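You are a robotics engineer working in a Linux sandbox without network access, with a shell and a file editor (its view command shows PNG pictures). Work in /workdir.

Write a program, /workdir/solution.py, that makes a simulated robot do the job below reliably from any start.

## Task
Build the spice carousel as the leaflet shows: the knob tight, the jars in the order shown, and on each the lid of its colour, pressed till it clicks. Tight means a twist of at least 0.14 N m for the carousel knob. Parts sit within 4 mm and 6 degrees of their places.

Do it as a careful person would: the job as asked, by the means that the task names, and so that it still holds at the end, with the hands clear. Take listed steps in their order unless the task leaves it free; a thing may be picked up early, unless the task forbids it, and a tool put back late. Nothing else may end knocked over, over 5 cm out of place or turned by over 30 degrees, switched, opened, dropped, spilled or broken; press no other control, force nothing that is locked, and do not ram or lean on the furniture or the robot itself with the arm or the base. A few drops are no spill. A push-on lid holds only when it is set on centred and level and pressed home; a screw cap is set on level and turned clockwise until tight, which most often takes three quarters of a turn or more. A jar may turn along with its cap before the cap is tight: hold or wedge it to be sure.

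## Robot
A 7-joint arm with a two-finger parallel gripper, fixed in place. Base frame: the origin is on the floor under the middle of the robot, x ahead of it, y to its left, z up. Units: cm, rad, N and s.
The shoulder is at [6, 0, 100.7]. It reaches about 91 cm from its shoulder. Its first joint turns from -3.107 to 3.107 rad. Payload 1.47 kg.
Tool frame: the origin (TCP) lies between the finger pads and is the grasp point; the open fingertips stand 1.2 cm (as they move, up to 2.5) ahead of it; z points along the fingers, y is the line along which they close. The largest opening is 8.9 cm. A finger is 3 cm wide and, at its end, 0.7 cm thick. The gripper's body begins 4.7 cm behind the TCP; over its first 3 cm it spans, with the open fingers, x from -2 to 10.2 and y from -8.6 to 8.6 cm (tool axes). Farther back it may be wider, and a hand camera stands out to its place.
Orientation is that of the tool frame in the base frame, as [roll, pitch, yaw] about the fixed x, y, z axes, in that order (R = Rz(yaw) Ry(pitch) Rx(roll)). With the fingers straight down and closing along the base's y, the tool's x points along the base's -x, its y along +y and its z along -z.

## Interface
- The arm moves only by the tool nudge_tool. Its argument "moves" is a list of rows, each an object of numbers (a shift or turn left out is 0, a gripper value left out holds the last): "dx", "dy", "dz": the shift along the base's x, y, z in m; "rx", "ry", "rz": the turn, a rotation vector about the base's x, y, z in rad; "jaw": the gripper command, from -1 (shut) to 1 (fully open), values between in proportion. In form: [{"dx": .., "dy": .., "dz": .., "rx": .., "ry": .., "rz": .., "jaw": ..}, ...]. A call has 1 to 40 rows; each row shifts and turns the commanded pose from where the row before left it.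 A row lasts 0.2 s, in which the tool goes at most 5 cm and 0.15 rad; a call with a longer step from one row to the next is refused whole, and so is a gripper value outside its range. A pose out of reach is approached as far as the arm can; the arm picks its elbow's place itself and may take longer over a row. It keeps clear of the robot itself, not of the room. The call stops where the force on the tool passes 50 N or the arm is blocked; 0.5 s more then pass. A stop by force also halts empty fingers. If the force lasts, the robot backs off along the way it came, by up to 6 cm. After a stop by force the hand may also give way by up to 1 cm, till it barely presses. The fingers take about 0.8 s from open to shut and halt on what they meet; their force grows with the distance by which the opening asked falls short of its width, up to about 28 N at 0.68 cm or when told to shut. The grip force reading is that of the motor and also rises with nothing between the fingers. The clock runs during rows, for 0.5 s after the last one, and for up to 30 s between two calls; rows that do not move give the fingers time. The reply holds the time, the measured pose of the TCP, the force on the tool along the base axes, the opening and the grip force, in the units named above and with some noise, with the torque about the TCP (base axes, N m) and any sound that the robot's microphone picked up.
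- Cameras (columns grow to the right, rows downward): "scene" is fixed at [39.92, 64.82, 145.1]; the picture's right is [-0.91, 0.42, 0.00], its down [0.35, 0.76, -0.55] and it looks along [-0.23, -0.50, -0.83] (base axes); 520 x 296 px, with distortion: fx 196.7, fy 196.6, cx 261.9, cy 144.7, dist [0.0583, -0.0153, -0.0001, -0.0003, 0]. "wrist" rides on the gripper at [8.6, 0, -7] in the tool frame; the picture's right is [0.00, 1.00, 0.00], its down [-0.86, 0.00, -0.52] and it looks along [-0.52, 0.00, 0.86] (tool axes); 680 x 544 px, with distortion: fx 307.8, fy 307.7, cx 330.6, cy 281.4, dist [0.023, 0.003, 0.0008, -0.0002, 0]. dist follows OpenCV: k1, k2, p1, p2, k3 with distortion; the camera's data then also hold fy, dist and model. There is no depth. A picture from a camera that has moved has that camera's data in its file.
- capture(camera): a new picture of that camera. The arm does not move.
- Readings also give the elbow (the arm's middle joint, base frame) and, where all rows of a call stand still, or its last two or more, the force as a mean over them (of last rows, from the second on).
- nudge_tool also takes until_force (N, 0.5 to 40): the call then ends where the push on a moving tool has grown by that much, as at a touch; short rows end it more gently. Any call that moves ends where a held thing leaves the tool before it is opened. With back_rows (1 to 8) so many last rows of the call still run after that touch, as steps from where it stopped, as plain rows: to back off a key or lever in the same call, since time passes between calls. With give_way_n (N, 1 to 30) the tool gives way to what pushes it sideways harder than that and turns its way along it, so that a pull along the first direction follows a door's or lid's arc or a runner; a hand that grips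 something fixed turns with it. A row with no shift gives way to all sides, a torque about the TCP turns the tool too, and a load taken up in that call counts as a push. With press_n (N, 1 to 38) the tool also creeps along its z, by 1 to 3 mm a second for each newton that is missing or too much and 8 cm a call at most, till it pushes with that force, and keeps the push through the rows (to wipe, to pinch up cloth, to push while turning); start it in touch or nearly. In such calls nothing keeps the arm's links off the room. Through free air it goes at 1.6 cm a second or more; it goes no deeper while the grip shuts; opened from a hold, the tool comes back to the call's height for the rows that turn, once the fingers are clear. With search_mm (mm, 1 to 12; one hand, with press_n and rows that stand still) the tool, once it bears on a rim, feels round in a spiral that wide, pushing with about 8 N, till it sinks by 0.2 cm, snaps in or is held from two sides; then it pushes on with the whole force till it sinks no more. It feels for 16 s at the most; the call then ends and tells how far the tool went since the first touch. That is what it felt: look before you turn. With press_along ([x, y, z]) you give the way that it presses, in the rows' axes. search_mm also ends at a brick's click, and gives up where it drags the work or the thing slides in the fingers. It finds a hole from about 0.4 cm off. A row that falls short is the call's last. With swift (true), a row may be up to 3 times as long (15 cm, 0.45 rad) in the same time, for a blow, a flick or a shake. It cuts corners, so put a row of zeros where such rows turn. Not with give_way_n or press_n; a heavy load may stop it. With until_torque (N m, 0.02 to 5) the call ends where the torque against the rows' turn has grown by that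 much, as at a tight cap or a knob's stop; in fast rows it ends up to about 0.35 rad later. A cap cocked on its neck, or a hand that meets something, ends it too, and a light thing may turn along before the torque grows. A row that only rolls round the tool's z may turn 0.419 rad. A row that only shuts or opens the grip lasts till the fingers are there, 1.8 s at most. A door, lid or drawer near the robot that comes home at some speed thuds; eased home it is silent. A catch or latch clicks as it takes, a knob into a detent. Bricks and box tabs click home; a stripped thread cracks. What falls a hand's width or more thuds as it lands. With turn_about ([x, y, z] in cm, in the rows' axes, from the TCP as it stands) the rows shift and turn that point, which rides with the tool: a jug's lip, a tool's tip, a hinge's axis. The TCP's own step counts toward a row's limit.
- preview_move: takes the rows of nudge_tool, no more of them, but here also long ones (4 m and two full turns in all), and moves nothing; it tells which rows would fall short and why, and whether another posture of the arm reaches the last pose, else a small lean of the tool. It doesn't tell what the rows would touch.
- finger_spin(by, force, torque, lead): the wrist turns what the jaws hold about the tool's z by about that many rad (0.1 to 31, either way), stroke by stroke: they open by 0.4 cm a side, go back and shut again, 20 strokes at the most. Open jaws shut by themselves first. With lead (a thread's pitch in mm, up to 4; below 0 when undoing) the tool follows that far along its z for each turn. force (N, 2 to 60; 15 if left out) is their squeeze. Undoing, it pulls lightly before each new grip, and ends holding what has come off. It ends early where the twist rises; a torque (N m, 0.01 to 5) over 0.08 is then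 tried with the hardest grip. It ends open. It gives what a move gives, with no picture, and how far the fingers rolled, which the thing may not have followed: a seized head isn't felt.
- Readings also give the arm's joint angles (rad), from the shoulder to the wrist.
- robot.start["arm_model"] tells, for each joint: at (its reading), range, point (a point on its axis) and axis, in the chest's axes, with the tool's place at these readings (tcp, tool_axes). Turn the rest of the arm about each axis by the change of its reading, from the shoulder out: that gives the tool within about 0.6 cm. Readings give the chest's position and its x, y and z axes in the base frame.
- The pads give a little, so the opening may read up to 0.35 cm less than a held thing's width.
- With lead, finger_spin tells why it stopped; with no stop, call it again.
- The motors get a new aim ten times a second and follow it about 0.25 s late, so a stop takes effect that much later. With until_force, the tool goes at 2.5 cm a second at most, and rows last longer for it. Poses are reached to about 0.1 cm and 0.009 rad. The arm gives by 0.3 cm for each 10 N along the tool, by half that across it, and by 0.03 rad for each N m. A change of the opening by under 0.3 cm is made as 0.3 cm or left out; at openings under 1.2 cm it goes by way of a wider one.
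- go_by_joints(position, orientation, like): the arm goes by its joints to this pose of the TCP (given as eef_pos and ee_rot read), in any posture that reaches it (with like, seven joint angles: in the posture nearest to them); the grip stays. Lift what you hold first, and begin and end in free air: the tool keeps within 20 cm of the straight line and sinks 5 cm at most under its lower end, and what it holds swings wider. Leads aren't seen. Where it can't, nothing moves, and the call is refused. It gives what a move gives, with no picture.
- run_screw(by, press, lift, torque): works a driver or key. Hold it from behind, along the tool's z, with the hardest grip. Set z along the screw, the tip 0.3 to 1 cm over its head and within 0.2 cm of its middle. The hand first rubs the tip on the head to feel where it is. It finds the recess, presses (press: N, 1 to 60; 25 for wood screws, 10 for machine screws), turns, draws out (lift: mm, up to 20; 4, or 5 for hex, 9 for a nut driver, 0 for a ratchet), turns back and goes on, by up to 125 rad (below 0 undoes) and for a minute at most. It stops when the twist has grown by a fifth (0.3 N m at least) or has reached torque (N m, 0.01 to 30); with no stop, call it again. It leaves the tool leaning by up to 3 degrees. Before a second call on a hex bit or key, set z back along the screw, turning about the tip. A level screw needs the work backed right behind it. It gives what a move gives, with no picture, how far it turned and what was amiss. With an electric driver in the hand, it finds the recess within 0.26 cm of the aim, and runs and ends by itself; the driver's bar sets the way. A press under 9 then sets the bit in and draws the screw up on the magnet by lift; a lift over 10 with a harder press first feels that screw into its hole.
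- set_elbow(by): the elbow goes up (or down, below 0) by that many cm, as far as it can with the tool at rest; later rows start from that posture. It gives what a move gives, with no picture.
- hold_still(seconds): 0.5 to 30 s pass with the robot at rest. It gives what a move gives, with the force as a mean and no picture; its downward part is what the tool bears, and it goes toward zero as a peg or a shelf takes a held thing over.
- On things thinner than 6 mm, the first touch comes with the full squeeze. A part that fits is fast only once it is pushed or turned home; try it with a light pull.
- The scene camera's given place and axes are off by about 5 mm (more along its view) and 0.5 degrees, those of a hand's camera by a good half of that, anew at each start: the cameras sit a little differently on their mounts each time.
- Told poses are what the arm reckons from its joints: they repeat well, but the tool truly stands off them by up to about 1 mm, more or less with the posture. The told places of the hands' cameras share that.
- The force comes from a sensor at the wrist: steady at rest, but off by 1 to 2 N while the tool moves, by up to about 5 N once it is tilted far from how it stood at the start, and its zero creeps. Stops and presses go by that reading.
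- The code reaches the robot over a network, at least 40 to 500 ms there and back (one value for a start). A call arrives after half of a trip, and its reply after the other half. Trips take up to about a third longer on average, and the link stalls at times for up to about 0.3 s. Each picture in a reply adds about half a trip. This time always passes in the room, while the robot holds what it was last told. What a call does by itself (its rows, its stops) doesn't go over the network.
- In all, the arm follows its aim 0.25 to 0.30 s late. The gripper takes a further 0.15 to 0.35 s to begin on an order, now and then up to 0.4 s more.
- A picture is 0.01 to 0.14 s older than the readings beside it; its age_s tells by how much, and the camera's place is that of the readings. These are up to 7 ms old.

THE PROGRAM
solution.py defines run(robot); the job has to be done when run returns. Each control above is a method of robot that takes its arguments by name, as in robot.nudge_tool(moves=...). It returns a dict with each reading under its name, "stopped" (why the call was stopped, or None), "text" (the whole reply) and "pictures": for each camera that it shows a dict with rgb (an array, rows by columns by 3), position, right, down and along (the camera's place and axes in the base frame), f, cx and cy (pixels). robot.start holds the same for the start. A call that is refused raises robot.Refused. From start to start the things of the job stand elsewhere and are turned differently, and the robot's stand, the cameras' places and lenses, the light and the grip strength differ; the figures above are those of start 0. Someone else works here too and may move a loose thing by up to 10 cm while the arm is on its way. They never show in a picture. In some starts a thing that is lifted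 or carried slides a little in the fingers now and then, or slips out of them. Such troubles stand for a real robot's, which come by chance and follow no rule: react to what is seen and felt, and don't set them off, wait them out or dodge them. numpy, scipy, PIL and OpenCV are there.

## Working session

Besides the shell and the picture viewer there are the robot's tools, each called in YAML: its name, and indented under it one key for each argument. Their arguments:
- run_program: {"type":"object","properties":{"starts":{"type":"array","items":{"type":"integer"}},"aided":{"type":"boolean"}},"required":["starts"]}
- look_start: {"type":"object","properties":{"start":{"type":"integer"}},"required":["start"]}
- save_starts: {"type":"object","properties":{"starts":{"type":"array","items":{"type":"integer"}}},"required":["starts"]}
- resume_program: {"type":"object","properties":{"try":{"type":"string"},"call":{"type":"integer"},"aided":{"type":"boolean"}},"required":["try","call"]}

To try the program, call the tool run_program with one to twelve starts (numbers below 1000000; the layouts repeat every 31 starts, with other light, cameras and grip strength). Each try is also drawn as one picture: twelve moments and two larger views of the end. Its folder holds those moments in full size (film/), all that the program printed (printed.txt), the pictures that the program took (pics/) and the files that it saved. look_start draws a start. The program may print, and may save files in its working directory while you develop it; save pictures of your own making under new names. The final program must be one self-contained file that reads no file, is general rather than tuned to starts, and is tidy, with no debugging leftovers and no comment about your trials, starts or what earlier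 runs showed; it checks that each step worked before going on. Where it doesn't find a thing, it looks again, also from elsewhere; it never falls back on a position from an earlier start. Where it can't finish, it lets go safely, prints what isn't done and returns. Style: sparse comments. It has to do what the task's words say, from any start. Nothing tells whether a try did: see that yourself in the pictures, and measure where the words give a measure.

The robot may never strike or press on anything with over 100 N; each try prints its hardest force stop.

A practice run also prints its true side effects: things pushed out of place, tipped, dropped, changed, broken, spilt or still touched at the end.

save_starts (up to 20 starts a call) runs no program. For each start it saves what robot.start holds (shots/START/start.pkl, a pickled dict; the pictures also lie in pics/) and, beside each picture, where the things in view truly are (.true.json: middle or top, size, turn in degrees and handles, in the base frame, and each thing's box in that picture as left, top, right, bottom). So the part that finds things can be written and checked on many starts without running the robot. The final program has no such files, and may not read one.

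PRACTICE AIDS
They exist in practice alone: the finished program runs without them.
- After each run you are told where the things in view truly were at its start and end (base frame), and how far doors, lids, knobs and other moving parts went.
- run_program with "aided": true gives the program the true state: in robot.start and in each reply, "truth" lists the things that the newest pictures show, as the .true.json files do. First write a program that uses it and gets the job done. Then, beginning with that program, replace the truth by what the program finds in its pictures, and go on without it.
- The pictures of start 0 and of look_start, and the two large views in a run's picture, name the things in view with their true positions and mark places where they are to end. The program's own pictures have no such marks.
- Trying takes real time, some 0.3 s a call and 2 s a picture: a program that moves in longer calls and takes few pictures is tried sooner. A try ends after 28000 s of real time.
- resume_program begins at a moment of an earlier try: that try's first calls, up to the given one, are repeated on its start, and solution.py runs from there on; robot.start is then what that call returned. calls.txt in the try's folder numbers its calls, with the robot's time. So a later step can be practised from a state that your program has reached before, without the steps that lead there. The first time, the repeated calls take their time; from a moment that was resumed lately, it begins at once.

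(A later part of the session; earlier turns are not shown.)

```bash
cd /workdir; cat src/c_find.py src/d_arm.py
```

```text
def tint(rgb):
    """Colour without brightness, as two opponent numbers."""
    r, g, b = np.moveaxis(np.log(rgb + 0.15 * np.mean(rgb, -1, keepdims=True) + 1e-6), -1, 0)
    return np.stack([r - g, (r + g) / 2 - b], -1)


def colour_cost(rgb, name):
    """How unlike the named colour this one is; the grey of the table is (1, 1, 1)."""
    seen, known = tint(rgb), tint(np.array(SHADES[name]))
    cost = norm(seen / (norm(seen)[..., None] + 0.25) - known / (norm(known) + 0.25))
    return cost + (name == 'black') * np.maximum(rgb.mean(-1) - 0.65, 0)


def find_discs(views):
    """The middle between the two bamboo discs, and how sure the less clear one is."""
    plane = plane_grid(np.array([45.0, 20.0, TABLE]), 75, 0.45)
    warmth = seen = 0
    for view in views:
        image, _, valid = view.on_plane(plane)
        warmth = warmth + valid * (tint(image)[..., 1] - np.median(tint(view.image)[..., 1]) > 0.25)
        seen = seen + valid
    warmth = cv2.blur(warmth / (seen + 0.1), (27, 27))
    scores = circle_map(views, plane, TOPS['turntable']) * np.minimum(2.5 * warmth, 1)
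    discs = np.array(peaks(scores, plane, 2, 17))
    sure = np.array([scores[apart(plane, disc) < 0.1].max() for disc in discs])
    return (discs.mean(0) if sure[1] > 0.2 else discs[0]), sure


class Table:
    """The free area of the table top: a wall on its left, a low cabinet on its right, the leaflet behind."""

    def __init__(self, views, middle):
        step = 0.2
        offsets = steps(64, step)
        laid = [view.on_plane(plane_grid(middle, 64, step)) for view in views]
        lengthwise, crosswise = np.abs(offsets + 5) < 22, np.abs(offsets) < 25

        def turned(image, angle):
            centre = (len(image) - 1) / 2
            spin = cv2.getRotationMatrix2D((centre, centre), np.degrees(angle), 1)
            return cv2.warpAffine(image, spin, image.shape[:2])

        def crossing(field, angle):
            return turned(field, angle) @ np.array([np.cos(2 * angle), np.sin(2 * angle)], np.float32)

        def straightness(angle):
            edges = crossing(joint, angle)
            return (edges[:, lengthwise].mean(1).clip(max=0) ** 4).sum() + (edges[crosswise].mean(0).clip(0) ** 4).sum()

        joint = sum(field for _, field, _ in laid)
        angle = max(azimuth(middle) + steps(0.75, 0.008), key=straightness)
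        self.origin, self.axes = middle, turn(UP, angle)

        # Only a line that lies on the table top is in the same place in every view.
        sides = []
        for _, field, valid in laid:
            seen = turned(valid, angle)[:, lengthwise].mean(1)
            line = -crossing(field, angle)[:, lengthwise].mean(1) / (seen + 0.1)
            sides.append(np.where(seen > 0.35, np.convolve(line, [0.2] * 5, 'same'), np.inf))
        sides = np.sort(sides, 0)
        sides = np.where(np.isfinite(sides[1]), sides[0], 0)
        self.left, self.right = (offsets[(sides * (side * offsets > 22)).argmax()] for side in (1, -1))
        edges = crossing(joint, angle)
        self.front = offsets[(edges[crosswise].mean(0) * (offsets < -12) * (offsets > -48)).argmax()]

        weight = sum(valid for _, _, valid in laid) + 1e-3
        light = turned(sum(image.min(2) * valid for image, _, valid in laid) / weight, angle)
        light = np.log(light + 0.1)
        rise = np.clip(np.roll(light, -3, 1) - np.roll(light, 3, 1), 0, 0.3) * edges.clip(0, 1)
        rise = cv2.blur(cv2.dilate(rise, np.ones((1, 5))), (3, int(SHEET_WIDTH / step)))
        rise[:, offsets < 0] = rise[(offsets > self.left) | (offsets < self.right)] = 0
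        row, column = np.unravel_index(rise.argmax(), rise.shape)
        self.back, self.sheet = offsets[column], offsets[row]

    def local(self, points):
        return (points - self.origin) @ self.axes

    def room(self, points):
        """How far inside the free area these points lie."""
        ahead, aside, _ = np.moveaxis(self.local(points), -1, 0)
        sheet = np.maximum(self.back - ahead, np.abs(aside - self.sheet) - SHEET_WIDTH / 2)
        return np.min([self.left - aside, aside - self.right, ahead - self.front, self.back + 18 - ahead, sheet], 0)

    def clearance(self, points):
        ahead, aside, height = np.moveaxis(self.local(points), -1, 0)
        sheet = np.max([(self.back - ahead) * np.cos(SHEET_LEAN) + height * np.sin(SHEET_LEAN),
                        np.abs(aside - self.sheet) - SHEET_WIDTH / 2,
                        height - SHEET_HEIGHT * np.cos(SHEET_LEAN)], 0)
        cabinet = np.maximum(aside - self.right + 1.5, height - 12)
        return np.min([self.left - aside, cabinet, sheet - 0.9], 0)

    def sheet_plane(self, step):
        upward = self.axes @ [np.sin(SHEET_LEAN), 0, np.cos(SHEET_LEAN)]
        middle = self.origin + self.axes @ [self.back, self.sheet, 0] + upward * SHEET_HEIGHT / 2
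        return plane_grid(middle, SHEET_WIDTH / 2 + 1, step, -self.axes[:, 1], upward)


def table_grey(view, table):
    if view.grey is None:
        spots = table.origin + grid(steps(40, 2), steps(45, 2), [0]) @ table.axes.T
        spots = spots[(table.room(spots) > 1) & view.shows(spots)]
        colours = sample(view.smooth, view.project(spots)) if len(spots) > 20 else view.smooth.reshape(-1, 3)
        warmth = tint(colours)[:, 1]
        view.grey = np.median(colours[warmth < np.percentile(warmth, 20) + 0.15], 0)
    return view.grey


def colour_of(views, part, table, others):
    """The colour of a jar's label, the sleeve's bore or any other part's top, against the grey of the table."""
    around = flat(np.linspace(0, 2 * np.pi, 36, endpoint=False))
    radii, heights = SWATCHES[part.kind]
    spots = np.vstack([radius * around + height * UP for radius, height in grid(radii, heights)])
    outward = spots * [1, 1, 0] / part.radius if part.kind == 'jar' else np.tile(UP, (len(spots), 1))
    spots, outward, colours = part.foot + spots @ part.axes.T, outward @ part.axes.T, []
    others = [other for other in others if other.name != part.name]
    for view in views:
        sight = view.eye - spots
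        shown = ((outward * sight).sum(1) / norm(sight) > 0.2) & view.shows(spots, others)
        colours.append(sample(view.smooth, view.project(spots[shown])) / table_grey(view, table))
    colours = np.vstack(colours)
    if len(colours) < 8:
        return None
    return np.median(colours[np.argsort(colours.min(1))[:len(colours) * 2 // 3]], 0)


def off_colour(rgb, kind, colour):
    return 0.3 if rgb is None else colour_cost(rgb, colour or ('black' if kind in ('base', 'sleeve') else 'bamboo'))


def read_order(views, table):
    """The colours on the leaflet's view from above, clockwise, or None if it cannot be read."""
    plane = table.sheet_plane(0.08)
    right, upward = (d / norm(d) for d in (plane[0, 1] - plane[0, 0], plane[1, 0] - plane[0, 0]))
    angles = -np.arange(60) * np.pi / 30
    around = np.cos(angles)[:, None] * right + np.sin(angles)[:, None] * upward
    readings = []
    for view in views:
        scores = sum(circle_map([view], plane, [(radius, 0)]) for radius in (3.45, 3.55)) / 2
        for middle in peaks(scores, plane, 3, 2):
            if not view.shows(middle + 3.2 * around).all():
                continue
            paper = np.median(sample(view.smooth, view.project(middle + 4.0 * around)), 0)
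            colours = sample(view.smooth, view.project(middle + 2.25 * around)) / paper
            costs = np.stack([colour_cost(colours, name) for name in COLOURS], 1)
            costs = sum(np.roll(costs, shift, 0) for shift in (-1, 0, 1)) / 3
            for phase in range(10):
                dots, names = linear_sum_assignment(costs[phase::10])
                order = [COLOURS[name] for name in names]
                readings.append((costs[phase::10][dots, names].mean(), order))
    cost, order = min(readings, default=(1, None))
    return order if cost < 0.2 else None


def refine(views, part, others=(), reaches=(4, 2.5, 1.5)):
    """Fits the part's place, and a ring's turn, at the height at which it stands."""
    def build(x):
        return [part.at(part.foot + [x[0], x[1], 0], turn(UP, x[2]) @ part.axes)]
    return build(fit(views, build, (0.5, 0.5, 0.1 if part.kind == 'ring' else 1e-4), others, reaches))[0]


def with_best_turn(views, part, others=(), half=np.pi / 6):
    if part.kind != 'ring':
        return part
    axes = turn(UP, steps(half, 0.015)) @ part.axes
    return part.at(part.foot, axes[best_pose(views, part, np.tile(part.foot, (len(axes), 1)), axes, others)])


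def find_near(views, part, others=(), half=0.8):
    """Looks for the part close to where it was; gives it with its match and the number of points seen."""
    shifts = grid(*[steps(half, max(0.06, half / 14))] * 2, [0])
    for _ in range(2 if part.kind == 'ring' else 1):
        part = part.at(part.foot + shifts[best_pose(views, part, part.foot + shifts, part.axes, others)])
        part = with_best_turn(views, part, others)
    part = refine(views, part, others)
    return (part, *match(views, part, others))


def find_standing(views, table, wanted, known):
    """Finds those of the wanted (kind, colour) parts that stand on the table clear of the known ones."""
    plane = plane_grid(table.origin - 5 * table.axes[:, 0], 58, 0.16)
    room, found = table.room(plane), []
    for kinds in (('base', 'turntable', 'ring'), ('jar',), ('lid', 'knob', 'sleeve')):
        names, spots, others = [name for name in wanted if name[0] in kinds], [], known + found
        for kind in sorted({kind for kind, _ in names}):
            scores = circle_map(views, plane, TOPS[kind])
            radius = Part(kind, UP).radius
            scores[room < radius - 3] = -1
            for other in others:
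                scores[apart(plane, other.foot) < other.radius + radius - 0.8] = -1
            for foot in peaks(scores, plane, sum(name[0] == kind for name in wanted) + (2 if radius > 5 else 7), 2):
                part, score, count = find_near(views, Part(kind, foot), others, 0.3)
                if count > 20 and score > 0.17:
                    spots.append((part, score, colour_of(views, part, table, others)))
        if not spots:
            continue
        merit = np.array([[(score - 0.6 * off_colour(rgb, *name) + 0.1).clip(0) * (part.kind == name[0])
                           for name in names] for part, score, rgb in spots])
        if DEBUG is not None: DEBUG.append((spots, names, merit.copy()))  #DEV
        left, rows = merit.copy(), []
        while left.max() > 0.15:
            row, column = np.unravel_index(left.argmax(), left.shape)
            rows.append(row)
            part = spots[row][0]
            left[[apart(part.foot, spot.foot) < part.radius + spot.radius - 0.8 for spot, _, _ in spots]] = 0
            left[:, column] = 0
        for row, column in zip(*linear_sum_assignment(-merit[rows])):
            part = spots[rows[row]][0]
            if merit[rows[row], column] > 0:
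                found.append(Part(part.kind, part.foot, part.axes, names[column][1]))
    return found


def calibrate(views, parts):
    """Fits the hand camera's seat together with the places of all parts."""
    def build(x):
        for view in views:
            view.remount(x[:6])
        return [part.at(part.foot + [*x[7 + 2 * i:9 + 2 * i], 0], turn(UP, x[6] * (part.kind == 'ring')) @ part.axes)
                for i, part in enumerate(parts)]
    x = fit(views, build, [0.3] * 3 + [0.006] * 3 + [0.05] + [0.4] * 2 * len(parts), reaches=(5, 3.5, 2.5, 1.5, 1.5))
    return x[:6], build(x)
DEBUG=None  #DEV


def attitude(heading, tilt):
    """Tool axes with the camera looking toward the heading; a tilt below 0 raises the camera's side."""
    return turn(UP, heading) @ turn((0, -1, 0), tilt) @ np.diag([-1.0, 1.0, -1.0])


def stretch(position, axes):
    """Distance from the shoulder to the wrist joint at this tool pose."""
    along = axes[..., 2]
    offset = SHOULDER - (position - 24.68 * along)
    depth = (offset * along).sum(-1)
    return np.hypot(depth, np.sqrt(np.maximum((offset ** 2).sum(-1) - depth ** 2, 0)) - 7.6)


def bearing(position, heading, tilt):
    return azimuth(position - 24.68 * np.sin(tilt)[..., None] * flat(heading))


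def roll(position, heading, tilt):
    """About what the last joint reads at this pose."""
    return wrap(bearing(position, heading, tilt) - heading - np.pi)


def within_reach(position, heading, tilt):
    axes = attitude(heading, tilt)
    inner = apart(position - 24.68 * axes[..., 2], SHOULDER)
    return (stretch(position, axes) < MAX_STRETCH) & (inner > 19) & (np.abs(roll(position, heading, tilt)) < MAX_ROLL)


def leaned(position, axes):
    """These tool axes, leaned outward no more than is needed to reach the position."""
    options = turn(flat(azimuth(position) - np.pi / 2), np.arange(0, 0.9, 0.01)) @ axes
    return options[np.maximum(stretch(position, options), MAX_STRETCH).argmin()]


class Arm:
    """Moves the tool between poses given as position, heading and tilt."""

    def __init__(self, robot):
        self.robot, self.heard = robot, ''
        self.take(robot.start)
        self.resync()
        self.heading, self.tilt = np.arctan2(-self.axes[0, 1], self.axes[1, 1]), 0.0

    def take(self, reply):
        self.reply, self.width = reply, reply['width']
        self.position = np.array(reply['eef_pos'], float)
        self.axes = Rotation.from_euler('xyz', reply['ee_rot']).as_matrix()
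        self.heard += str(reply.get('heard') or '')
        self.stopped = reply.get('stopped')
        self.short = any('reach' in key for key in reply)
        logreply(self)  #DEV

    def resync(self):
        self.aim = self.position, self.axes

    def send(self, rows, **options):
        for first in range(0, len(rows), 40):
            self.take(self.robot.nudge_tool(moves=rows[first:first + 40], **options))
            if self.stopped or self.short:
                return

    def path(self, stops):
        position, heading, tilt = self.aim[0], self.heading, self.tilt
        for goal, new_heading, new_tilt in stops:
            turning = wrap(new_heading - heading)
            rolls = roll(position, heading, tilt), roll(goal, new_heading, new_tilt)
            swing = wrap(bearing(goal, new_heading, new_tilt) - bearing(position, heading, tilt))
            turning += 2 * np.pi * np.round((swing + rolls[0] - rolls[1] - turning) / (2 * np.pi))
            count = int(max(norm(goal - position) / 3.5, np.hypot(turning, new_tilt - tilt) / 0.12)) + 1
            for share in np.arange(1, count + 1) / count:
                point = position + share * (goal - position)
                yield point, leaned(point, attitude(heading + share * turning, tilt + share * (new_tilt - tilt)))
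            position, heading, tilt = goal, new_heading, new_tilt

    def follow(self, stops, opening=None, **options):
        """Goes through these poses; tells whether it got to the last one without being stopped."""
        for _ in range(3):
            rows = []
            for position, axes in list(self.path(stops)):
                step = np.r_[(position - self.aim[0]) / 100, Rotation.from_matrix(axes @ self.aim[1].T).as_rotvec()]
                count = int(max(norm(step[:3]) / 0.048, norm(step[3:]) / 0.145)) + 1
                rows += [dict(zip(('dx', 'dy', 'dz', 'rx', 'ry', 'rz'), (step / count).tolist()))] * count
                self.aim = position, axes
            if opening is not None:
                rows[0] = dict(rows[0], jaw=2 * min(opening / OPEN, 1) - 1)
            self.send(rows, **options)
            _, self.heading, self.tilt = stops[-1]
            twisted = Rotation.from_matrix(self.axes @ self.aim[1].T).magnitude()
            if not (self.stopped or self.short) and norm(self.position - self.aim[0]) < 0.35 and twisted < 0.025:
                return True
            self.resync()
            if twisted > 0.1:
                self.read_attitude()
            if self.stopped:
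                return False
            stops = stops[-1:]
        raise Trouble('the arm does not reach its goal')

    def read_attitude(self):
        self.heading = np.arctan2(-self.axes[0, 1], self.axes[1, 1])
        self.tilt = np.arctan2(-self.axes[2, 0], -self.axes[2, 2])

    def move(self, position, **options):
        return self.follow([(position, self.heading, self.tilt)], **options)

    def set_opening(self, width):
        self.send([{'jaw': 2 * min(width / OPEN, 1) - 1}])

    def press(self, force, rows=3, **options):
        self.send([{}] * rows, press_n=force, press_along=[0, 0, -1], **options)
        self.resync()

    def spin(self, **options):
        self.take(self.robot.finger_spin(**options))
        self.resync()
        self.read_attitude()

    def straighten(self):
        """Brings the elbow back above the line from the shoulder to the hand."""
        if abs(self.reply['joint angles'][2]) > 0.45:
            like = [azimuth(self.position), 0.1, 0, 1.6, 0, 1.5, roll(self.position, self.heading, self.tilt)]
            try:
                self.take(self.robot.go_by_joints(position=self.reply['eef_pos'], orientation=self.reply['ee_rot'],
                                                  like=[float(angle) for angle in like]))
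            except self.robot.Refused:
                return
            self.resync()


def grip_width(kind):
    return 2 * GRIPS[kind][0]


def held_foot(kind, tilt):
    """Where a part's foot lies in the tool frame when it is gripped with this tilt."""
    along = np.clip(1.4 * tilt, -0.8, 0.8)
    height = GRIPS[kind][1] + (1.5 - abs(along)) * abs(np.sin(tilt))
    return np.array([along + height * np.sin(tilt), 0, fingertip(grip_width(kind)) + height * np.cos(tilt)])


def skin(boxes, spacing):
    points = []
    for box in boxes:
        cloud = grid(*[np.linspace(low, high, int(abs(high - low) / spacing) + 2) for low, high in box])
        points.append(cloud[((cloud == cloud.min(0)) | (cloud == cloud.max(0))).any(1)])
    return np.vstack(points)


def hand_clouds(width):
    """Points on the fingers, and on the rest of the hand with its plug, camera and wrist, in the tool frame."""
    boxes = hand_boxes(width)
    fingers = [box for box in boxes if box[2][1] > fingertip(width) - 2]
    fittings = [((-5.1, -2), (-2, 2), (-12.5, -8.2)), ((7.3, 10.1), (-1.7, 1.7), (-9.7, -6.5)),
                ((3.5, 7.5), (-1, 1), (-12.5, -10))]
    around = flat(np.linspace(0, 2 * np.pi, 16, endpoint=False))
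    wrist = [around * radii - depth * UP for depth, radii in (
        (10, [2.7, 5, 0]), (12.5, [3.2, 4.6, 0]), (15, 3.9), (20, 6), (25, 6.2), (32, 6.2))]
    return skin(fingers, 0.9), np.vstack([skin([box for box in boxes if box not in fingers] + fittings, 1.3), *wrist])


def clearance(points, table, parts):
    """The least distance of each cloud of points from the room and from the parts, taken as solid down to the table."""
    least = table.clearance(points).min(-1)
    middle = points.reshape(-1, 3).mean(0)
    for part in parts:
        if apart(part.foot, middle) < part.radius + 16:
            distance = apart(points, part.foot)
            for radius, _, top in part.drums():
                least = np.minimum(least, np.maximum(distance - radius, points[..., 2] - part.foot[2] - top).min(-1))
    return least


def pose_costs(kind, foot, lift, opening, tilts, table, parts):
    """For each tilt and heading, how cramped it is to hold the part with its foot here; inf where it cannot be."""
    fingers, body = hand_clouds(opening)
    costs = np.full((len(tilts), len(HEADINGS)), np.inf)
    for row, tilt in enumerate(tilts):
        axes = attitude(HEADINGS, tilt)
        position = foot - axes @ held_foot(kind, tilt)
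        good = within_reach(position + lift * UP, HEADINGS, tilt)
        if good.any():
            near, far = (clearance(position[good, None] + cloud @ np.swapaxes(axes[good], 1, 2), table, parts)
                         for cloud in (fingers, body))
            cost = np.exp(-near / 0.35) + np.exp((0.4 - far) / 0.5) + 0.01 * roll(position, HEADINGS, tilt)[good] ** 2
            costs[row, good] = np.where((near > 0) & (far > 0.3), cost, np.inf)
    return costs
```

```bash
cd /workdir; cat src/e_job.py src/z_dev.py
```

```text
class Job:
    def __init__(self, robot):
        self.robot, self.arm = robot, Arm(robot)
        self.random = np.random.default_rng(0)
        self.mount = np.zeros(6)
        self.table = self.order = None
        self.loose = {}
        self.built = {}
        self.first_hole = 0
        self.held = None
        self.done = set()

    # Looking

    def look(self):
        picture = self.robot.capture(camera='wrist')['pictures']['wrist']
        logview(self, picture)  #DEV
        return View(picture, self.mount, (self.arm.position, self.arm.axes, self.arm.width))

    def parts(self, *without):
        return [part for part in (*self.built.values(), *self.loose.values()) if part.name not in without]

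    def overlook(self, middle, turns):
        """Pictures of the whole table from above its middle, with the camera looking these ways."""
        way, views = azimuth(middle), []
        for swing, tilt, height in turns:
            position = SHOULDER + min(apart(middle, SHOULDER) - 14, 52) * flat(way) - 6 * flat(way + swing)
            position[2] = TABLE + height
            self.travel(position, way + swing, tilt, OPEN)
            views.append(self.look())
        return views

    def get_bearings(self):
        arm, start = self.arm, self.robot.start['pictures']
        views = [View(start['scene']), View(start['wrist'], hand=(arm.position, arm.axes, arm.width))]
        middle, sure = find_discs(views)
        if sure[0] < 0.2:
            middle = SHOULDER + 60 * flat(0.3)
        for swing in (-1.6, -0.6, 0.6, 1.6):
            position = SHOULDER + 40 * flat(azimuth(middle))
            position[2] = TABLE + 40
            drift = azimuth(position) - azimuth(arm.position)
            arm.follow([(position, arm.heading + drift, 0.0), (position, azimuth(middle) + swing, 0.0)], OPEN)
            arm.straighten()
            views = [views[0], self.look(), View(self.robot.capture(camera='scene')['pictures']['scene'])] + views[1:]
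            middle, sure = find_discs(views)
            if sure[1] > 0.35:
                break
        views = []
        for turns in SURVEYS:
            views += self.overlook(middle, turns)
            self.table = Table(views, middle)
            large = find_standing(views, self.table, [(kind, None) for kind in ('base', 'turntable', 'ring')], [])
            if len(large) == 3:
                self.mount, large = calibrate(views, large)
                self.table = Table(views, middle)
                self.order = read_order(views, self.table)
            if self.order:
                self.take_stock(views)
                self.mount, parts = calibrate(views, self.parts())
                for part in parts:
                    (self.built if part.kind == 'base' else self.loose)[part.name] = part
                log('mount', self.mount, self.order, self.table.left - self.table.right, self.table.back - self.table.front)  #DEV
                return
        raise Trouble('the large parts or the leaflet were not found')

    def wanted(self):
        names = [(kind, None) for kind in ('turntable', 'ring', 'sleeve', 'knob')]
        return names + [(kind, colour) for kind in ('jar', 'lid') for colour in self.order]

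    def take_stock(self, views):
        """Finds the carousel and all parts that are still loose."""
        if len(self.built) > 1:
            self.find_carousel(views, 11)
        else:
            self.built = {part.name: part for part in find_standing(views, self.table, [('base', None)], [])}
            if not self.built:
                raise Trouble('the base was not found')
        wanted = [name for name in self.wanted() if Part(name[0], UP, colour=name[1]).name not in self.built]
        found = find_standing(views, self.table, wanted, list(self.built.values()))
        self.loose = {part.name: part for part in found}
        logstock(self, wanted)  #DEV

    def survey(self, name=None):
        """Looks over the table, from more sides if the named part does not show."""
        views = []
        for turns in SURVEYS:
            views += self.overlook(self.table.origin, turns)
            self.arm.straighten()
            self.take_stock(views)
            if name is None or name in self.loose:
                return

    def carousel_at(self, x):
        """The built parts after a shift and a turn of the whole; further numbers shift single jars in their holes."""
        centre, spin, parts = self.built['base'].foot, turn(UP, x[2]), []
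        for part in self.built.values():
            foot = centre + [x[0], x[1], 0] + spin @ (part.foot - centre)
            if part.colour and len(x) > 3:
                foot[:2] += x[3:].reshape(-1, 2)[COLOURS.index(part.colour)]
            parts.append(part.at(foot, spin @ part.axes))
        return parts

    def find_carousel(self, views, half=0.6, extra=()):
        """Measures the carousel anew, within this distance of where it was."""
        guide = self.built.get('ring') or self.built.get('turntable') or self.built['base']
        others = [*self.loose.values(), *extra] if half < 2 else []
        start = guide
        if half > 2:
            plane = plane_grid(guide.foot, half + 10, 0.16)
            scores = circle_map(views, plane, TOPS[guide.kind]) * (apart(plane, guide.foot) < half)
            start = guide.at(peaks(scores, plane, 1, 1)[0])
        stack = [part.at(part.foot + start.foot - guide.foot) for part in self.built.values()]
        found = find_near(views, start, others + stack, min(half, 0.6))[0]
        spin = (found.axes @ guide.axes.T)[:2, 0]
        x = np.r_[(found.foot - guide.foot)[:2], np.arctan2(spin[1], spin[0]), np.zeros(12)]
        before, self.built = self.built, {part.name: part for part in self.carousel_at(x)}
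        if 'ring' in self.built:
            for name, part in self.built.items():
                if part.colour:
                    self.built[name] = part.at(self.seat(part))
        x = fit(views, self.carousel_at, [0.3, 0.3, 0.05] + [0.05] * 12, others)
        self.built = {part.name: part for part in self.carousel_at(x)}
        score, count = match(views, self.built[guide.name], others + list(self.built.values()))
        log('carousel', self.built['base'].foot[:2], 'moved', (self.built['base'].foot - before['base'].foot)[:2], x[2] + np.arctan2(spin[1], spin[0]), 'score', score, count)  #DEV
        if score < 0.2 or count < 25:
            self.built = before
            raise Trouble('the carousel is not where it was')

    def seat(self, part):
        """Where this part's foot belongs."""
        spot = self.built['base'].foot
        if part.kind == 'jar' or part.kind == 'lid' and f'{part.colour} jar' not in self.built:
            spot = self.built['ring'].holes()[(self.first_hole - self.order.index(part.colour)) % 6]
        elif part.kind == 'lid':
            spot = self.built[f'{part.colour} jar'].foot
        return np.r_[spot[:2], TABLE + SEATS[part.kind]]

    def confirm(self, view, name):
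        """Measures a loose part anew from close by."""
        part, score, count = find_near([view], self.loose[name], self.parts())
        off = off_colour(colour_of([view], part, self.table, self.parts()), part.kind, part.colour)
        log('confirm', name, (part.foot - self.loose[name].foot)[:2], score, count, 'colour', off)  #DEV
        if score < 0.22 or count < 12 or off > 0.5:
            raise Trouble(f'the {name} is not where it was')
        self.loose[name] = part
        return part

    def neighbours_stayed(self, view, part):
        for other in self.loose.values():
            if other.name != part.name and apart(other.foot, part.foot) < other.radius + 18:
                if len(view.edges(other, self.parts())[0]) > 0.6 * len(other.outline(view.eye)[0]):
                    score = find_near([view], other, self.parts(), 0.4)[1]
                    if score < 0.3: log('neighbour', other.name, score)  #DEV
                    if score < 0.17:
                        return False
        return True

    def in_hand(self):
        """The held part as it stands in the room."""
        part = self.held
        return part.at(self.arm.position + self.arm.axes @ part.foot, self.arm.axes @ part.axes)

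    def measure_held(self, view):
        """Finds how the held part sits between the fingers."""
        arm, part = self.arm, self.held
        pivot = np.array([0, 0, fingertip(arm.width) - 0.7])

        def shifted(x):
            pitch = turn((0, 1, 0), x[..., 2])
            return pivot + x[..., [0, 3, 1]] + pitch @ (part.foot - pivot), pitch @ part.axes

        def build(x):
            foot, axes = shifted(x)
            return [part.at(arm.position + arm.axes @ foot, arm.axes @ axes @ turn(UP, x[4]))]

        options = [np.zeros(5)]
        trials = grid(steps(1.2, 0.1), steps(1.2, 0.1), steps(0.3, 0.05), [0], [0])
        feet, axes = shifted(trials)
        options.append(trials[best_pose([view], self.in_hand(), arm.position + feet @ arm.axes.T, arm.axes @ axes)])
        spread = [0.3, 0.3, 0.05, 0.1, 0.1 if part.kind == 'ring' else 1e-4]
        options = [fit([view], build, spread, reaches=(7, 4, 2.5, 1.5), start=x) for x in options]
        scores = [match([view], build(x)[0])[0] for x in options]
        x = options[int(scores[1] > 1.15 * scores[0] + 0.02)]
        log('held', part.name, x, scores, options[1][:3])  #DEV
        foot, axes = shifted(x)
        self.held = part.at(foot, axes @ turn(UP, x[4]))

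    # Moving

    def cruise(self, position):
        """This position at the height at which fingers and load pass over everything."""
        load = fingertip(self.arm.width) + 0.8 if self.held is None else norm(self.held.foot) + 0.3
        top = max([part.foot[2] + part.height for part in self.built.values()], default=TABLE + POST_TOP)
        return np.r_[position[:2], top + 1.5 + load]

    def roomy(self, position):
        """The nearest position at which the hand can turn freely."""
        if self.table is None:
            return position
        ahead, aside, height = self.table.local(position)
        ahead, aside = min(ahead, self.table.back - 5), min(aside, self.table.left - 16)
        return self.table.origin + self.table.axes @ [ahead, aside, height]

    def travel(self, goal, heading, tilt, opening=None):
        arm = self.arm
        start = arm.aim[0]
        leave = np.r_[start[:2], max(start[2], self.cruise(start)[2])]
        arrive = np.r_[goal[:2], max(goal[2], self.cruise(goal)[2])]
        stops = [(leave, arm.heading, arm.tilt)] if leave[2] > start[2] + 0.3 else []
        for point, way, lean in ((leave, arm.heading, arm.tilt), (arrive, heading, tilt)):
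            inner = self.roomy(point)
            if apart(inner, point) > 1:
                spare = roll(inner, way, lean)
                stops.append((inner, way + spare - np.clip(spare, -MAX_ROLL, MAX_ROLL), lean))
        stops.append((arrive, heading, tilt))
        if arrive[2] > goal[2] + 0.01:
            stops.append((goal, heading, tilt))
        if not arm.follow(stops, opening):
            raise Trouble(f'the arm was stopped on its way: {arm.stopped}')

    def rise(self):
        position = self.cruise(self.arm.aim[0])
        if position[2] > self.arm.aim[0][2]:
            self.arm.move(position)

    def holding(self):
        return self.held is not None and abs(self.arm.width - grip_width(self.held.kind)) < 0.75

    def check_hold(self):
        if not self.holding():
            name, self.held = self.held.name, None
            raise Trouble(f'the {name} left the fingers')

    def hand_at(self, foot, heading):
        """Position and tilt of the tool that stand the held part upright with its foot here."""
        upward = self.held.axes[:, 2]
        tilt = np.arctan2(-upward[0], -upward[2])
        return foot - attitude(heading, tilt) @ self.held.foot, tilt

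    # Planning

    def place_costs(self, part, foot, tilts):
        """Costs of the poses that set this part down here, in the carousel or on the table."""
        if foot[2] < TABLE + 0.5:
            return pose_costs(part.kind, foot, 3, grip_width(part.kind) + 1.6, tilts, self.table, self.parts(part.name))
        own = f'{part.colour} jar'
        lift = TABLE + ENTRIES[part.kind] + 1 - foot[2]
        return pose_costs(part.kind, foot, lift, grip_width(part.kind) + RELEASE, tilts, self.table, self.parts(part.name, own))

    def plan(self, part, foot, jitter=0.0):
        """Tilt, heading at the pick and heading at the place for carrying this part there, or None."""
        seated = foot[2] > TABLE + 0.5
        tilts = np.zeros(1) if part.kind == 'knob' and seated else TILTS
        pick, place = self.place_costs(part, part.foot, tilts), self.place_costs(part, foot, tilts)
        turning = HEADINGS[None, :] - HEADINGS[:, None]
        costs = pick[:, :, None] + place[:, None, :] + 0.02 * np.abs(wrap(turning))
        costs += 1.5 * (tilts[:, None, None] - GRIPS[part.kind][2]) ** 2 + jitter * self.random.random(costs.shape)
        if part.kind == 'ring' and seated:
            spin = np.arctan2(part.axes[1, 0], part.axes[0, 0])
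            costs += 0.1 * np.cos(6 * (spin + turning - azimuth(foot)))
        tilt, first, second = np.unravel_index(costs.argmin(), costs.shape)
        log('plan', part.name, costs.min(), 'tilt', tilts[tilt], wrap(HEADINGS[first] - azimuth(part.foot)), wrap(HEADINGS[second] - azimuth(foot)), pick[tilt, first], place[tilt, second])  #DEV
        return (tilts[tilt], HEADINGS[first], HEADINGS[second]) if costs.min() < np.inf else None

    def free_spots(self, part, avoid=()):
        """Places on the table with room all round, the handiest first."""
        spots = self.table.origin + grid(steps(40, 1.5), steps(40, 1.5), [0]) @ self.table.axes.T
        room = np.minimum(self.table.room(spots) + 1, self.table.left - self.table.local(spots)[:, 1] - 5)
        for other in [*self.parts(part.name), *avoid]:
            room = np.minimum(room, apart(spots, other.foot) - (9.1 if other.kind == 'base' else other.radius))
        distance = apart(spots, SHOULDER)
        merit = np.minimum(room - part.radius, 6) - 0.5 * np.maximum(np.abs(distance - 50) - 15, 0)
        merit -= 0.02 * apart(spots, part.foot) + 100 * (room < part.radius + 1)
        return [spots[index] for index in np.argsort(-merit)[:60:6] if merit[index] > -50]

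    # Handling

    def pick(self, name, tilt, heading):
        arm, part = self.arm, self.loose[name]
        offset = attitude(heading, tilt) @ held_foot(part.kind, tilt)
        above = (part.height - GRIPS[part.kind][1] + 2) * UP
        self.travel(self.cruise(part.foot - offset), heading, tilt, grip_width(part.kind) + 1.6)
        view = self.look()
        part = self.confirm(view, name)
        if name not in self.rechecked and not self.neighbours_stayed(view, part):
            self.rechecked.add(name)
            raise Trouble(f'something near the {name} has moved')
        if not arm.move(part.foot - offset + above, until_force=7):
            raise Trouble(f'something is in the way above the {name}')
        part = self.confirm(self.look(), name)
        arm.resync()
        if not arm.move(part.foot - offset, until_force=6):
            raise Trouble(f'the fingers met something beside the {name}')
        arm.set_opening(0)
        log('grip', name, arm.width, arm.position - (part.foot - offset))  #DEV
        if abs(arm.width - grip_width(part.kind)) > 0.45:
            arm.set_opening(grip_width(part.kind) + 1.6)
            raise Trouble(f'the {name} is not between the fingers')
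        foot = (part.foot - arm.position) @ arm.axes * [1, 0, 1]
        self.held = part.at(foot, arm.axes.T @ part.axes)
        del self.loose[name]
        away = np.clip(self.table.left - self.table.local(part.foot)[1] - part.radius - 1, -1, 0) * self.table.axes[:, 1]
        arm.move(arm.aim[0] + 1.5 * UP + away)
        self.check_hold()

    def let_go(self, spare):
        part, self.held = self.in_hand(), None
        self.arm.set_opening(grip_width(part.kind) + spare)
        return part

    def set_down(self, spot, heading):
        """Stands the held part on the table."""
        arm = self.arm
        position, tilt = self.hand_at(spot, heading)
        self.travel(self.cruise(position), heading, tilt)
        self.check_hold()
        self.measure_held(self.look())
        position, tilt = self.hand_at(spot, heading)
        arm.follow([(position + 9 * UP, heading, tilt)])
        arm.move(position - 0.6 * UP, until_force=3)
        self.check_hold()
        if self.in_hand().foot[2] > TABLE + 0.8:
            raise Trouble('the place for setting down is taken')
        part = self.let_go(1.6)
        self.loose[part.name] = part.at(np.r_[part.foot[:2], TABLE], turn(UP, np.arctan2(*part.axes[1::-1, 0])))
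        self.rise()

    def move_aside(self, name, avoid=()):
        part = self.loose[name]
        for spot in self.free_spots(part, avoid):
            plan = self.plan(part, spot)
            if plan:
                self.pick(name, *plan[:2])
                return self.set_down(spot, plan[2])
        raise Trouble(f'there is no way to grip the {name}')

    def put_held_away(self):
        part = self.in_hand()
        tilt = self.hand_at(part.foot, 0.0)[1]
        for spot in self.free_spots(part):
            costs = self.place_costs(part, spot, [tilt])[0]
            if costs.min() < np.inf:
                return self.set_down(spot, HEADINGS[costs.argmin()])
        raise Trouble(f'there is no room to set the {part.name} down')

    def bring_base_near(self):
        """Slides the base toward the robot if the hand could not stand upright over its post."""
        arm, base = self.arm, self.built['base']
        excess = apart(base.foot, SHOULDER) - MAX_BASE_DISTANCE
        if excess > 0:
            goals = base.foot + np.vstack([length * flat(azimuth(base.foot) + np.pi + steps(1.2, 0.1))
                                           for length in np.arange(0.5, excess + 3, 0.25)])
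            goals = goals[apart(goals, SHOULDER) < MAX_BASE_DISTANCE - 0.5]
            crowding = sum(apart(goals, part.foot) < part.radius + (7.5 if part.radius > 5 else 9.6) for part in self.loose.values())
            goal = goals[(crowding + 0.2 * apart(goals, base.foot)).argmin()]
        else:
            goal = base.foot
        for part in list(self.loose.values()):
            if part.radius < 5 and apart(part.foot, goal) < part.radius + (9.6 if excess > 0 else 9.0):
                self.move_aside(part.name, [base.at(goal)])
        if excess <= 0:
            return
        tilts = TILTS[TILTS < -0.45]
        rod = base.foot + 1.8 * UP
        costs = pose_costs('turntable', rod, 14, 3, tilts, self.table, self.parts())
        costs += pose_costs('turntable', goal + 1.8 * UP, 14, 3, tilts, self.table, [*self.loose.values(), base.at(goal)])
        row, column = np.unravel_index(costs.argmin(), costs.shape)
        if costs.min() == np.inf:
            raise Trouble('there is no way to grip the post')
        offset = attitude(HEADINGS[column], tilts[row]) @ held_foot('turntable', tilts[row]) - 1.8 * UP
        self.travel(self.cruise(base.foot - offset), HEADINGS[column], tilts[row], 4)
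        self.find_carousel([self.look()])
        base = self.built['base']
        if not arm.move(base.foot - offset, until_force=6):
            raise Trouble('the fingers met something beside the post')
        arm.set_opening(0)
        arm.move(goal - offset, until_force=25)
        arm.set_opening(4)
        self.built['base'] = base.at(np.r_[(arm.position + offset)[:2], TABLE])
        self.rise()
        self.find_carousel([self.look()], 3)
        if apart(self.built['base'].foot, SHOULDER) > MAX_BASE_DISTANCE:
            raise Trouble('the base did not come near enough')

    def choose_holes(self):
        """Chooses the hole for the first jar so that all jars and lids are handiest to put in."""
        small = [part for part in self.loose.values() if part.colour]
        picks = {part.name: self.place_costs(part, part.foot, TILTS).min(1) for part in small}
        holes = self.built['ring'].holes() * [1, 1, 0] + TABLE * UP
        places = {kind: [self.place_costs(Part(kind, hole), hole + SEATS[kind] * UP, TILTS).min(1) for hole in holes]
                  for kind in ('jar', 'lid')}

        def effort(first):
            return sum(min((picks[part.name] + places[part.kind][(first - self.order.index(part.colour)) % 6]
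                            + 1.5 * TILTS ** 2).min(), 3) for part in small)
        log('holes', np.array([effort(k) for k in range(6)]))  #DEV
        self.first_hole = min(range(6), key=effort)

    def hover(self, heading):
        """Carries the held part over its seat and measures both."""
        position, tilt = self.hand_at(self.seat(self.held), heading)
        self.travel(self.cruise(position), heading, tilt)
        self.check_hold()
        view = self.look()
        self.measure_held(view)
        if self.held.radius < 5:
            self.find_carousel([view], extra=[self.in_hand()])

    def lower(self, heading):
        """Lowers the held part onto its seat, feeling for the way in if it catches on a rim."""
        arm, kind = self.arm, self.held.kind
        seat = self.seat(self.held)
        position, tilt = self.hand_at(seat, heading)
        entry = position + (TABLE + ENTRIES[kind] - seat[2]) * UP
        depth = TABLE + RESTS.get(kind, SEATS[kind])
        over = np.r_[position[:2], max(arm.aim[0][2], entry[2] + 2)]
        arm.follow([(over, heading, tilt), (entry + 1.6 * UP, heading, tilt)])
        self.check_hold()
        arm.resync()
        stops = [(entry + 0.8 * UP, heading, tilt), (position + (depth - seat[2] - 0.4) * UP, heading, tilt)]
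        arm.follow(stops, until_force=4)
        for _ in range(4):
            self.check_hold()
            log('lowered', self.held.name, self.in_hand().foot - [*seat[:2], depth], arm.reply['ft_force'])  #DEV
            if self.in_hand().foot[2] < depth + 0.3:
                return
            arm.press(7, search_mm=4)
        raise Trouble(f'the {self.held.name} does not go down to its seat')

    def screw_on(self, heading):
        """Turns the knob down the stud until it is tight."""
        arm, rolled = self.arm, 0.0
        post = self.seat(self.held)
        grip = held_foot('knob', 0.0)[2]
        self.built['knob'], self.held = self.held.at(post, np.eye(3)), None
        while rolled < 90:
            arm.spin(by=12, force=15, torque=KNOB_TORQUE, lead=1.25)
            turned = float(arm.reply.get('fingers rolled', 0))
            rolled += turned
            log('spin', turned, arm.stopped, arm.position - post)  #DEV
            if arm.stopped and 'twist' in arm.stopped and rolled > 25:
                return
            left = max(RESTS['knob'] - SEATS['knob'] - 0.025 * rolled, 0)
            arm.follow([(post + (grip + left) * UP, arm.heading, 0.0)])
        raise Trouble('the knob does not get tight')

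    def snap_on(self):
        arm = self.arm
        for force in (26, 34):
            arm.press(force, rows=4)
            log('pressed', force, arm.heard, self.in_hand().foot - self.seat(self.held), arm.reply.get('mean force'))  #DEV
            if 'snap' in arm.heard or 'click' in arm.heard:
                return
        raise Trouble(f'the {self.held.name} did not click')

    def check_built(self, name):
        view = self.look()
        self.find_carousel([view])
        part = self.built[name]
        score, count = match([view], part, self.parts())
        off = off_colour(colour_of([view], part, self.table, self.parts()), part.kind, part.colour)
        log('built', name, score, count, 'colour', off)  #DEV
        logtruth(self, name)  #DEV

    def fit_part(self, name, attempt):
        arm = self.arm
        if name not in self.loose:
            raise Trouble(f'the {name} was not found')
        plan = self.plan(self.loose[name], self.seat(self.loose[name]), 0.15 * attempt)
        if plan is None:
            self.move_aside(name)
            plan = self.plan(self.loose[name], self.seat(self.loose[name]))
            if plan is None:
                raise Trouble(f'there is no way to put the {name} in its place')
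        tilt, first, second = plan
        self.pick(name, tilt, first)
        self.hover(second)
        arm.heard = ''
        self.lower(second)
        kind, seat = self.held.kind, self.seat(self.held)
        if kind == 'knob':
            self.screw_on(second)
        else:
            if kind == 'lid':
                self.snap_on()
            part = self.let_go(RELEASE)
            self.built[name] = part.at(seat, turn(UP, np.arctan2(*part.axes[1::-1, 0])))
        self.rise()
        self.check_built(name)

    def recover(self, name):
        if self.holding():
            self.rise()
            self.put_held_away()
        self.held = None
        self.rise()
        self.survey(name)

    def persist(self, name, step):
        for attempt in range(5):
            try:
                if attempt:
                    self.recover(name)
                return step(attempt)
            except Trouble as trouble:
                log('TROUBLE', name, trouble)  #DEV
                last = trouble
        raise last

    def build(self):
        self.rechecked = set()
        self.get_bearings()
        self.persist(None, lambda attempt: self.bring_base_near())
        for kind, colour in self.wanted():
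            name = Part(kind, UP, colour=colour).name
            if kind == 'jar' and colour == self.order[0]:
                self.choose_holes()
            self.persist(name, lambda attempt: self.fit_part(name, attempt))
            self.done.add(name)
            if abs(self.arm.reply['joint angles'][2]) > 0.9:
                self.travel(self.built['base'].foot * [0.7, 0.7, 0] + (TABLE + 38) * UP, azimuth(self.table.origin) + np.pi, 0.0)
                self.arm.straighten()


def run(robot):
    job = Job(robot)
    try:
        job.build()
    except Trouble as trouble:
        print('Not done:', trouble)
    logend(job)  #DEV


import pickle, time  #DEV
np.set_printoptions(precision=2, suppress=True, linewidth=200)  #DEV
LOG = open('log.txt', 'w'); STATE = dict(n=0, t=0, views=[], truth={}, t0=time.time(), short=[])  #DEV
def fmt(a):  #DEV
    if isinstance(a, (float, np.floating)): return f'{a:.2f}'  #DEV
    if isinstance(a, list) and a and isinstance(a[0], (float, np.floating)): return str(np.array(a))  #DEV
    return str(a)  #DEV
def log(*a):  #DEV
    line = f"{STATE['n']} " + ' '.join(fmt(x) for x in a); LOG.write(line + '\n'); LOG.flush()  #DEV
    if a[0] == 'TROUBLE': STATE['short'].append(line)  #DEV
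def logreply(arm):  #DEV
    r = arm.reply  #DEV
    if 'text' in r and hasattr(arm, 'aim'): STATE['n'] += 1  #DEV
    for t in r.get('truth') or []: STATE['truth'][t['name']] = t  #DEV
    skip = ('text', 'truth', 'pictures', 'chest axes', 'chest position', 'elbow', 't', 'eef_pos', 'ee_rot', 'ft_force', 'ft_torque', 'width', 'grip_force', 'joint angles', 'mean force', "joints allow a turn about the tool's z of", 'arm_model')  #DEV
    extra = {k[:30]: str(v)[:70] for k, v in r.items() if v is not None and k not in skip}  #DEV
    e = arm.position - arm.aim[0] if hasattr(arm, 'aim') else 0  #DEV
    log('  .', r['t'], arm.position, 'e', e, 'F', r['ft_force'], 'w', r['width'], 'q', np.array(r['joint angles'])[[0, 2, 3, 6]], extra or '')  #DEV
def logview(job, picture):  #DEV
    STATE['n'] += 1  #DEV
    STATE['views'].append(dict(n=STATE['n'], mount=job.mount, hand=(job.arm.position, job.arm.axes, job.arm.width), cam={k: v for k, v in picture.items() if k != 'rgb'},  #DEV
        parts=[(p.kind, p.foot, p.axes, p.colour) for p in job.parts() + ([job.in_hand()] if job.held else [])], held=job.held and (job.held.kind, job.held.foot, job.held.axes, job.held.colour), built=list(job.built), table=job.table and vars(job.table)))  #DEV
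    pickle.dump(STATE['views'], open('views.pkl', 'wb'))  #DEV
def logstock(job, wanted):  #DEV
    log('stock', len(job.loose), 'of', len(wanted), ' '.join(f'{n}{p.foot[:2].round(1)}' for n, p in job.loose.items()))  #DEV
def logtruth(job, name):  #DEV
    pass  #DEV
def logend(job):  #DEV
    print('done', len(job.done), 'real', round(time.time() - STATE['t0']), 'cpu', round(time.process_time()), *STATE['short'][:8], sep='; ')  #DEV
```

```bash
cd /workdir; ls runs | tail -20; ls runs/016_start20 | head -20; grep -n -E '^(17[0-9]|18[0-9]) ' runs/016_start20/log.txt | cut -c1-230; echo; grep -n -B6 -A1 'left the tool' runs/016_start10/log.txt | cut -c1-230; sed -n 170,180p runs/016_start20/calls.txt | cut -c1-200; cat tmp/t1.py
```

```text
006_start1
006_start10
006_start20
006_start3
006_start7
007_start0
008_start0
009_start0
010_start0
011_start0
012_start0
013_start26
014_start3
015_start0
016_start1
016_start10
016_start15
016_start20
016_start3
016_start8
calls.txt
film
film.png
log.txt
pics
printed.txt
solution.py
views.pkl
220:170   . 531.50 [47.47 13.4  85.57] e [-0.11  0.02 -0.12] F [-0.6 -0.1  1. ] w 4.97 q [ 0.16  0.15  2.52 -0.14] 
221:171 confirm yellow jar [0.04 0.03] 0.41 125 colour 0.01
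222:172   . 533.70 [47.53 13.36 82.56] e [-0.09 -0.04  0.02] F [-0.8  0.1  0.5] w 4.97 q [ 0.16  0.15  2.53 -0.11] 
223:173   . 535.20 [47.53 13.36 82.57] e [-0.09 -0.04  0.03] F [-0.9 -0.1  0.8] w 3.40 q [ 0.16  0.15  2.53 -0.11] 
224:173 grip yellow jar 3.40 [-0.09 -0.04  0.03]
225:174   . 536.10 [47.65 13.39 84.11] e [ 0.03 -0.01  0.07] F [-0.9 -0.1 -0.3] w 3.40 q [ 0.16  0.15  2.52 -0.12] 
226:175   . 538.00 [ 49.67  12.38 101.22] e [-19.52   9.34   0.14] F [-0.4 -0.2  0.8] w 0.00 q [ 0.14  0.11  2.2  -0.17] {'stopped': 'stopped in row 6: the held thing left the tool; the commanded pose is ', 'heard': 'thud', 'stopp
227:175 TROUBLE yellow jar the arm was stopped on its way: stopped in row 6: the held thing left the tool; the commanded pose is now the measured one
228:176   . 542.80 [ 52.26   7.57 119.  ] e [0.05 0.   0.  ] F [-0.7 -0.1  0.6] w 8.88 q [ 0.19 -0.03  1.32 -2.59] 
229:178   . 545.80 [ 57.16  11.19 112.1 ] e [ 0.03 -0.01  0.1 ] F [-0.7 -0.2  0.3] w 8.88 q [ 0.21 -0.07  1.4  -1.53] 
230:180   . 549.50 [ 63.75   5.85 116.17] e [0.04 0.01 0.17] F [-0.5 -0.1  0.8] w 8.88 q [ 0.26 -0.2   1.32 -0.03] 
231:182   . 553.30 [ 58.41  -0.76 112.01] e [ 0.07 -0.03  0.01] F [-0.6 -0.1  0.8] w 8.88 q [ 0.34 -0.33  1.4   1.49] 
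232:183 carousel [74.02  6.65] moved [-0.1  -0.14] 0.00 score 0.54 1387
233:183 stock 6 of 7 orange lid[53.1  0.2] red lid[51.5 -8.3] blue lid[ 57.6 -16.6] yellow lid[ 77.6 -30. ] green lid[ 63.4 -24.9] black lid[ 50.  -22.4]
234:184   . 558.70 [ 53.17   1.35 113.99] e [ 0.02 -0.02 -0.01] F [-0.5 -0.4  0.3] w 8.88 q [ 0.38 -0.35  1.53  2.47] 
235:186   . 563.00 [ 62.66   1.65 106.01] e [0.11 0.   0.01] F [-0.5 -0.2  0.9] w 8.88 q [ 0.31 -0.3   1.49  0.65] 
236:188   . 566.60 [ 61.87   9.69 106.  ] e [ 0.14 -0.02  0.  ] F [-0.4 -0.2  0.9] w 8.88 q [ 0.23 -0.1   1.49 -0.72] 

46-44   . 111.50 [ 66.57 -20.41  81.9 ] e [0.11 0.05 0.04] F [ 0.1  0.  -0.4] w 4.24 q [-0.19 -0.13  2.12  0.09] 
47-45 confirm ring [-0.   -0.01] 0.79 346 colour 0.02
48-46   . 114.10 [ 66.38 -20.51  77.74] e [-0.08 -0.05 -0.02] F [ 0.1 -0.2 -0.6] w 4.24 q [-0.19 -0.13  2.1   0.1 ] 
49-47   . 115.50 [ 66.38 -20.46  77.74] e [-0.08  0.   -0.02] F [-0.1 -0.3  0.4] w 2.39 q [-0.2  -0.12  2.1   0.1 ] 
50-47 grip ring 2.39 [-0.08  0.   -0.02]
51-48   . 116.50 [ 66.33 -20.45  79.17] e [-0.13  0.01 -0.09] F [ 0.2  0.1 -1.1] w 2.39 q [-0.19 -0.13  2.11  0.1 ] 
52:49   . 117.90 [ 66.31 -20.5   91.63] e [  4.9  -25.02  -2.76] F [0.2 0.  0.2] w 0.00 q [-0.11 -0.22  2.13  0.08] {'stopped': 'stopped in row 5: the held thing left the tool; the commanded pose is ', 'stopped in row 5': 'the hel
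53:49 TROUBLE ring the arm was stopped on its way: stopped in row 5: the held thing left the tool; the commanded pose is now the measured one
54-50   . 118.90 [ 66.29 -20.47  93.37] e [-0.02  0.03 -0.05] F [-0.1  0.  -0.7] w 0.00 q [-0.09 -0.24  2.12  0.09] 
170 526.7 s capture
171 531.5 s nudge_tool
172 531.6 s capture
173 533.7 s nudge_tool
174 535.2 s nudge_tool
175 536.1 s nudge_tool
176 538.0 s nudge_tool
177 542.8 s nudge_tool
178 542.9 s capture
179 545.8 s nudge_tool
180 545.9 s capture
import pickle,sys,time
exec(open('src/a_model.py').read()+open('src/b_see.py').read())
def getview(run,n,mount=np.zeros(6)):
    r=pickle.load(open(f'{run}/{n}.pkl','rb')); s=r['state']
    v=View(r['pictures']['wrist'],mount,(np.array(s['eef_pos']),Rotation.from_euler('xyz',s['ee_rot']).as_matrix(),s['width'])); v.truth=r.get('truth',[]); v.state=s
    return v
def kindof(n):
    for k in ('base','turntable','ring','sleeve','knob','lid','jar'):
        if n.endswith(k): return k
def trueparts(T):
    P=[]
    for t in T:
        k=kindof(t['name'])
        if not k: continue
        p=Part(k,t['centre'],colour=t['name'].split()[0] if k in('jar','lid') else None); p.foot[2]-=p.height/2
        if abs(p.foot[2]-74)<0.15:p.foot[2]=74
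        if k=='ring': p.axes=turn(UP,np.radians([v for kk,v in t.items() if 'turn' in kk or 'yaw' in kk][0]))
        P.append(p)
    return P
def show(v,parts,z=2):
    im=(np.clip(v.image*0.45,0,1)**0.8*255).astype(np.uint8)[...,::-1].copy()
    e=cv2.morphologyEx(v.clear,cv2.MORPH_GRADIENT,np.ones((2,2)))>0; im[e]=(255,128,0)
    im=cv2.resize(im,None,fx=z,fy=z,interpolation=cv2.INTER_CUBIC)
    for p in parts:
        pts,_=v.edges(p,parts)
        for u in v.project(p.foot+pts@p.axes.T): cv2.circle(im,tuple(np.round(((u+0.5)*z-0.5)*8).astype(int)),6,(0,255,0),-1,cv2.LINE_AA,3)
    return im[::-1,::-1]
if __name__=='__main__':
    m=np.array([0.157,-0.1,-0.07,-0.003,-0.001,0.0027]); P=pickle.load(open('tmp/P.pkl','rb')); m=np.array([P[f'c{k}'] for k in range(6)])
    ims=[]
    for run,n in (('007','jar0'),('007','knob0'),('009','sleeve_over'),('012','jar_over')):
        v=getview(f'runs/{run}_start0',n,m); ims.append(show(v,trueparts(v.truth))[0:800,180:1180])
    cv2.imwrite('tmp/m.png',np.vstack([np.hstack(ims[i:i+2]) for i in range(0,len(ims),2)]))
    print(v.truth[0])
```

```bash
cd /workdir; ls runs/016_start20/pics | tail -50 | tr '\n' ' '; python - <<'E'
import cv2,numpy as np
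ims=[cv2.imread(f'runs/016_start20/pics/{n}_wrist.png') for n in (178,180,182,184)]
print([i is None for i in ims])
cv2.imwrite('tmp/m.png',np.vstack([np.hstack(ims[:2]),np.hstack(ims[2:])]))
E
```

```text
228_wrist.json 228_wrist.png 230_wrist.json 230_wrist.png 232_wrist.json 232_wrist.png 234_wrist.json 234_wrist.png 236_wrist.json 236_wrist.png 238_wrist.json 238_wrist.png 241_wrist.json 241_wrist.png 243_wrist.json 243_wrist.png 245_wrist.json 245_wrist.png 247_wrist.json 247_wrist.png 249_wrist.json 249_wrist.png 251_wrist.json 251_wrist.png 253_wrist.json 253_wrist.png 255_wrist.json 255_wrist.png 258_wrist.json 258_wrist.png 260_wrist.json 260_wrist.png 263_wrist.json 263_wrist.png 265_wrist.json 265_wrist.png 267_wrist.json 267_wrist.png 269_wrist.json 269_wrist.png 271_wrist.json 271_wrist.png 273_wrist.json 273_wrist.png 276_wrist.json 276_wrist.png 278_wrist.json 278_wrist.png 280_wrist.json 280_wrist.png [True, True, False, True][ WARN:0@0.008] global loadsave.cpp:275 findDecoder imread_('runs/016_start20/pics/178_wrist.png'): can't open/read file: check file path/integrity
[ WARN:0@0.008] global loadsave.cpp:275 findDecoder imread_('runs/016_start20/pics/180_wrist.png'): can't open/read file: check file path/integrity
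[ WARN:0@0.020] global loadsave.cpp:275 findDecoder imread_('runs/016_start20/pics/184_wrist.png'): can't open/read file: check file path/integrity
Traceback (most recent call last):
  File "<stdin>", line 4, in <module>
ValueError: all the input arrays must have same number of dimensions, but the array at index 0 has 3 dimension(s) and the array at index 1 has 1 dimension(s)
```

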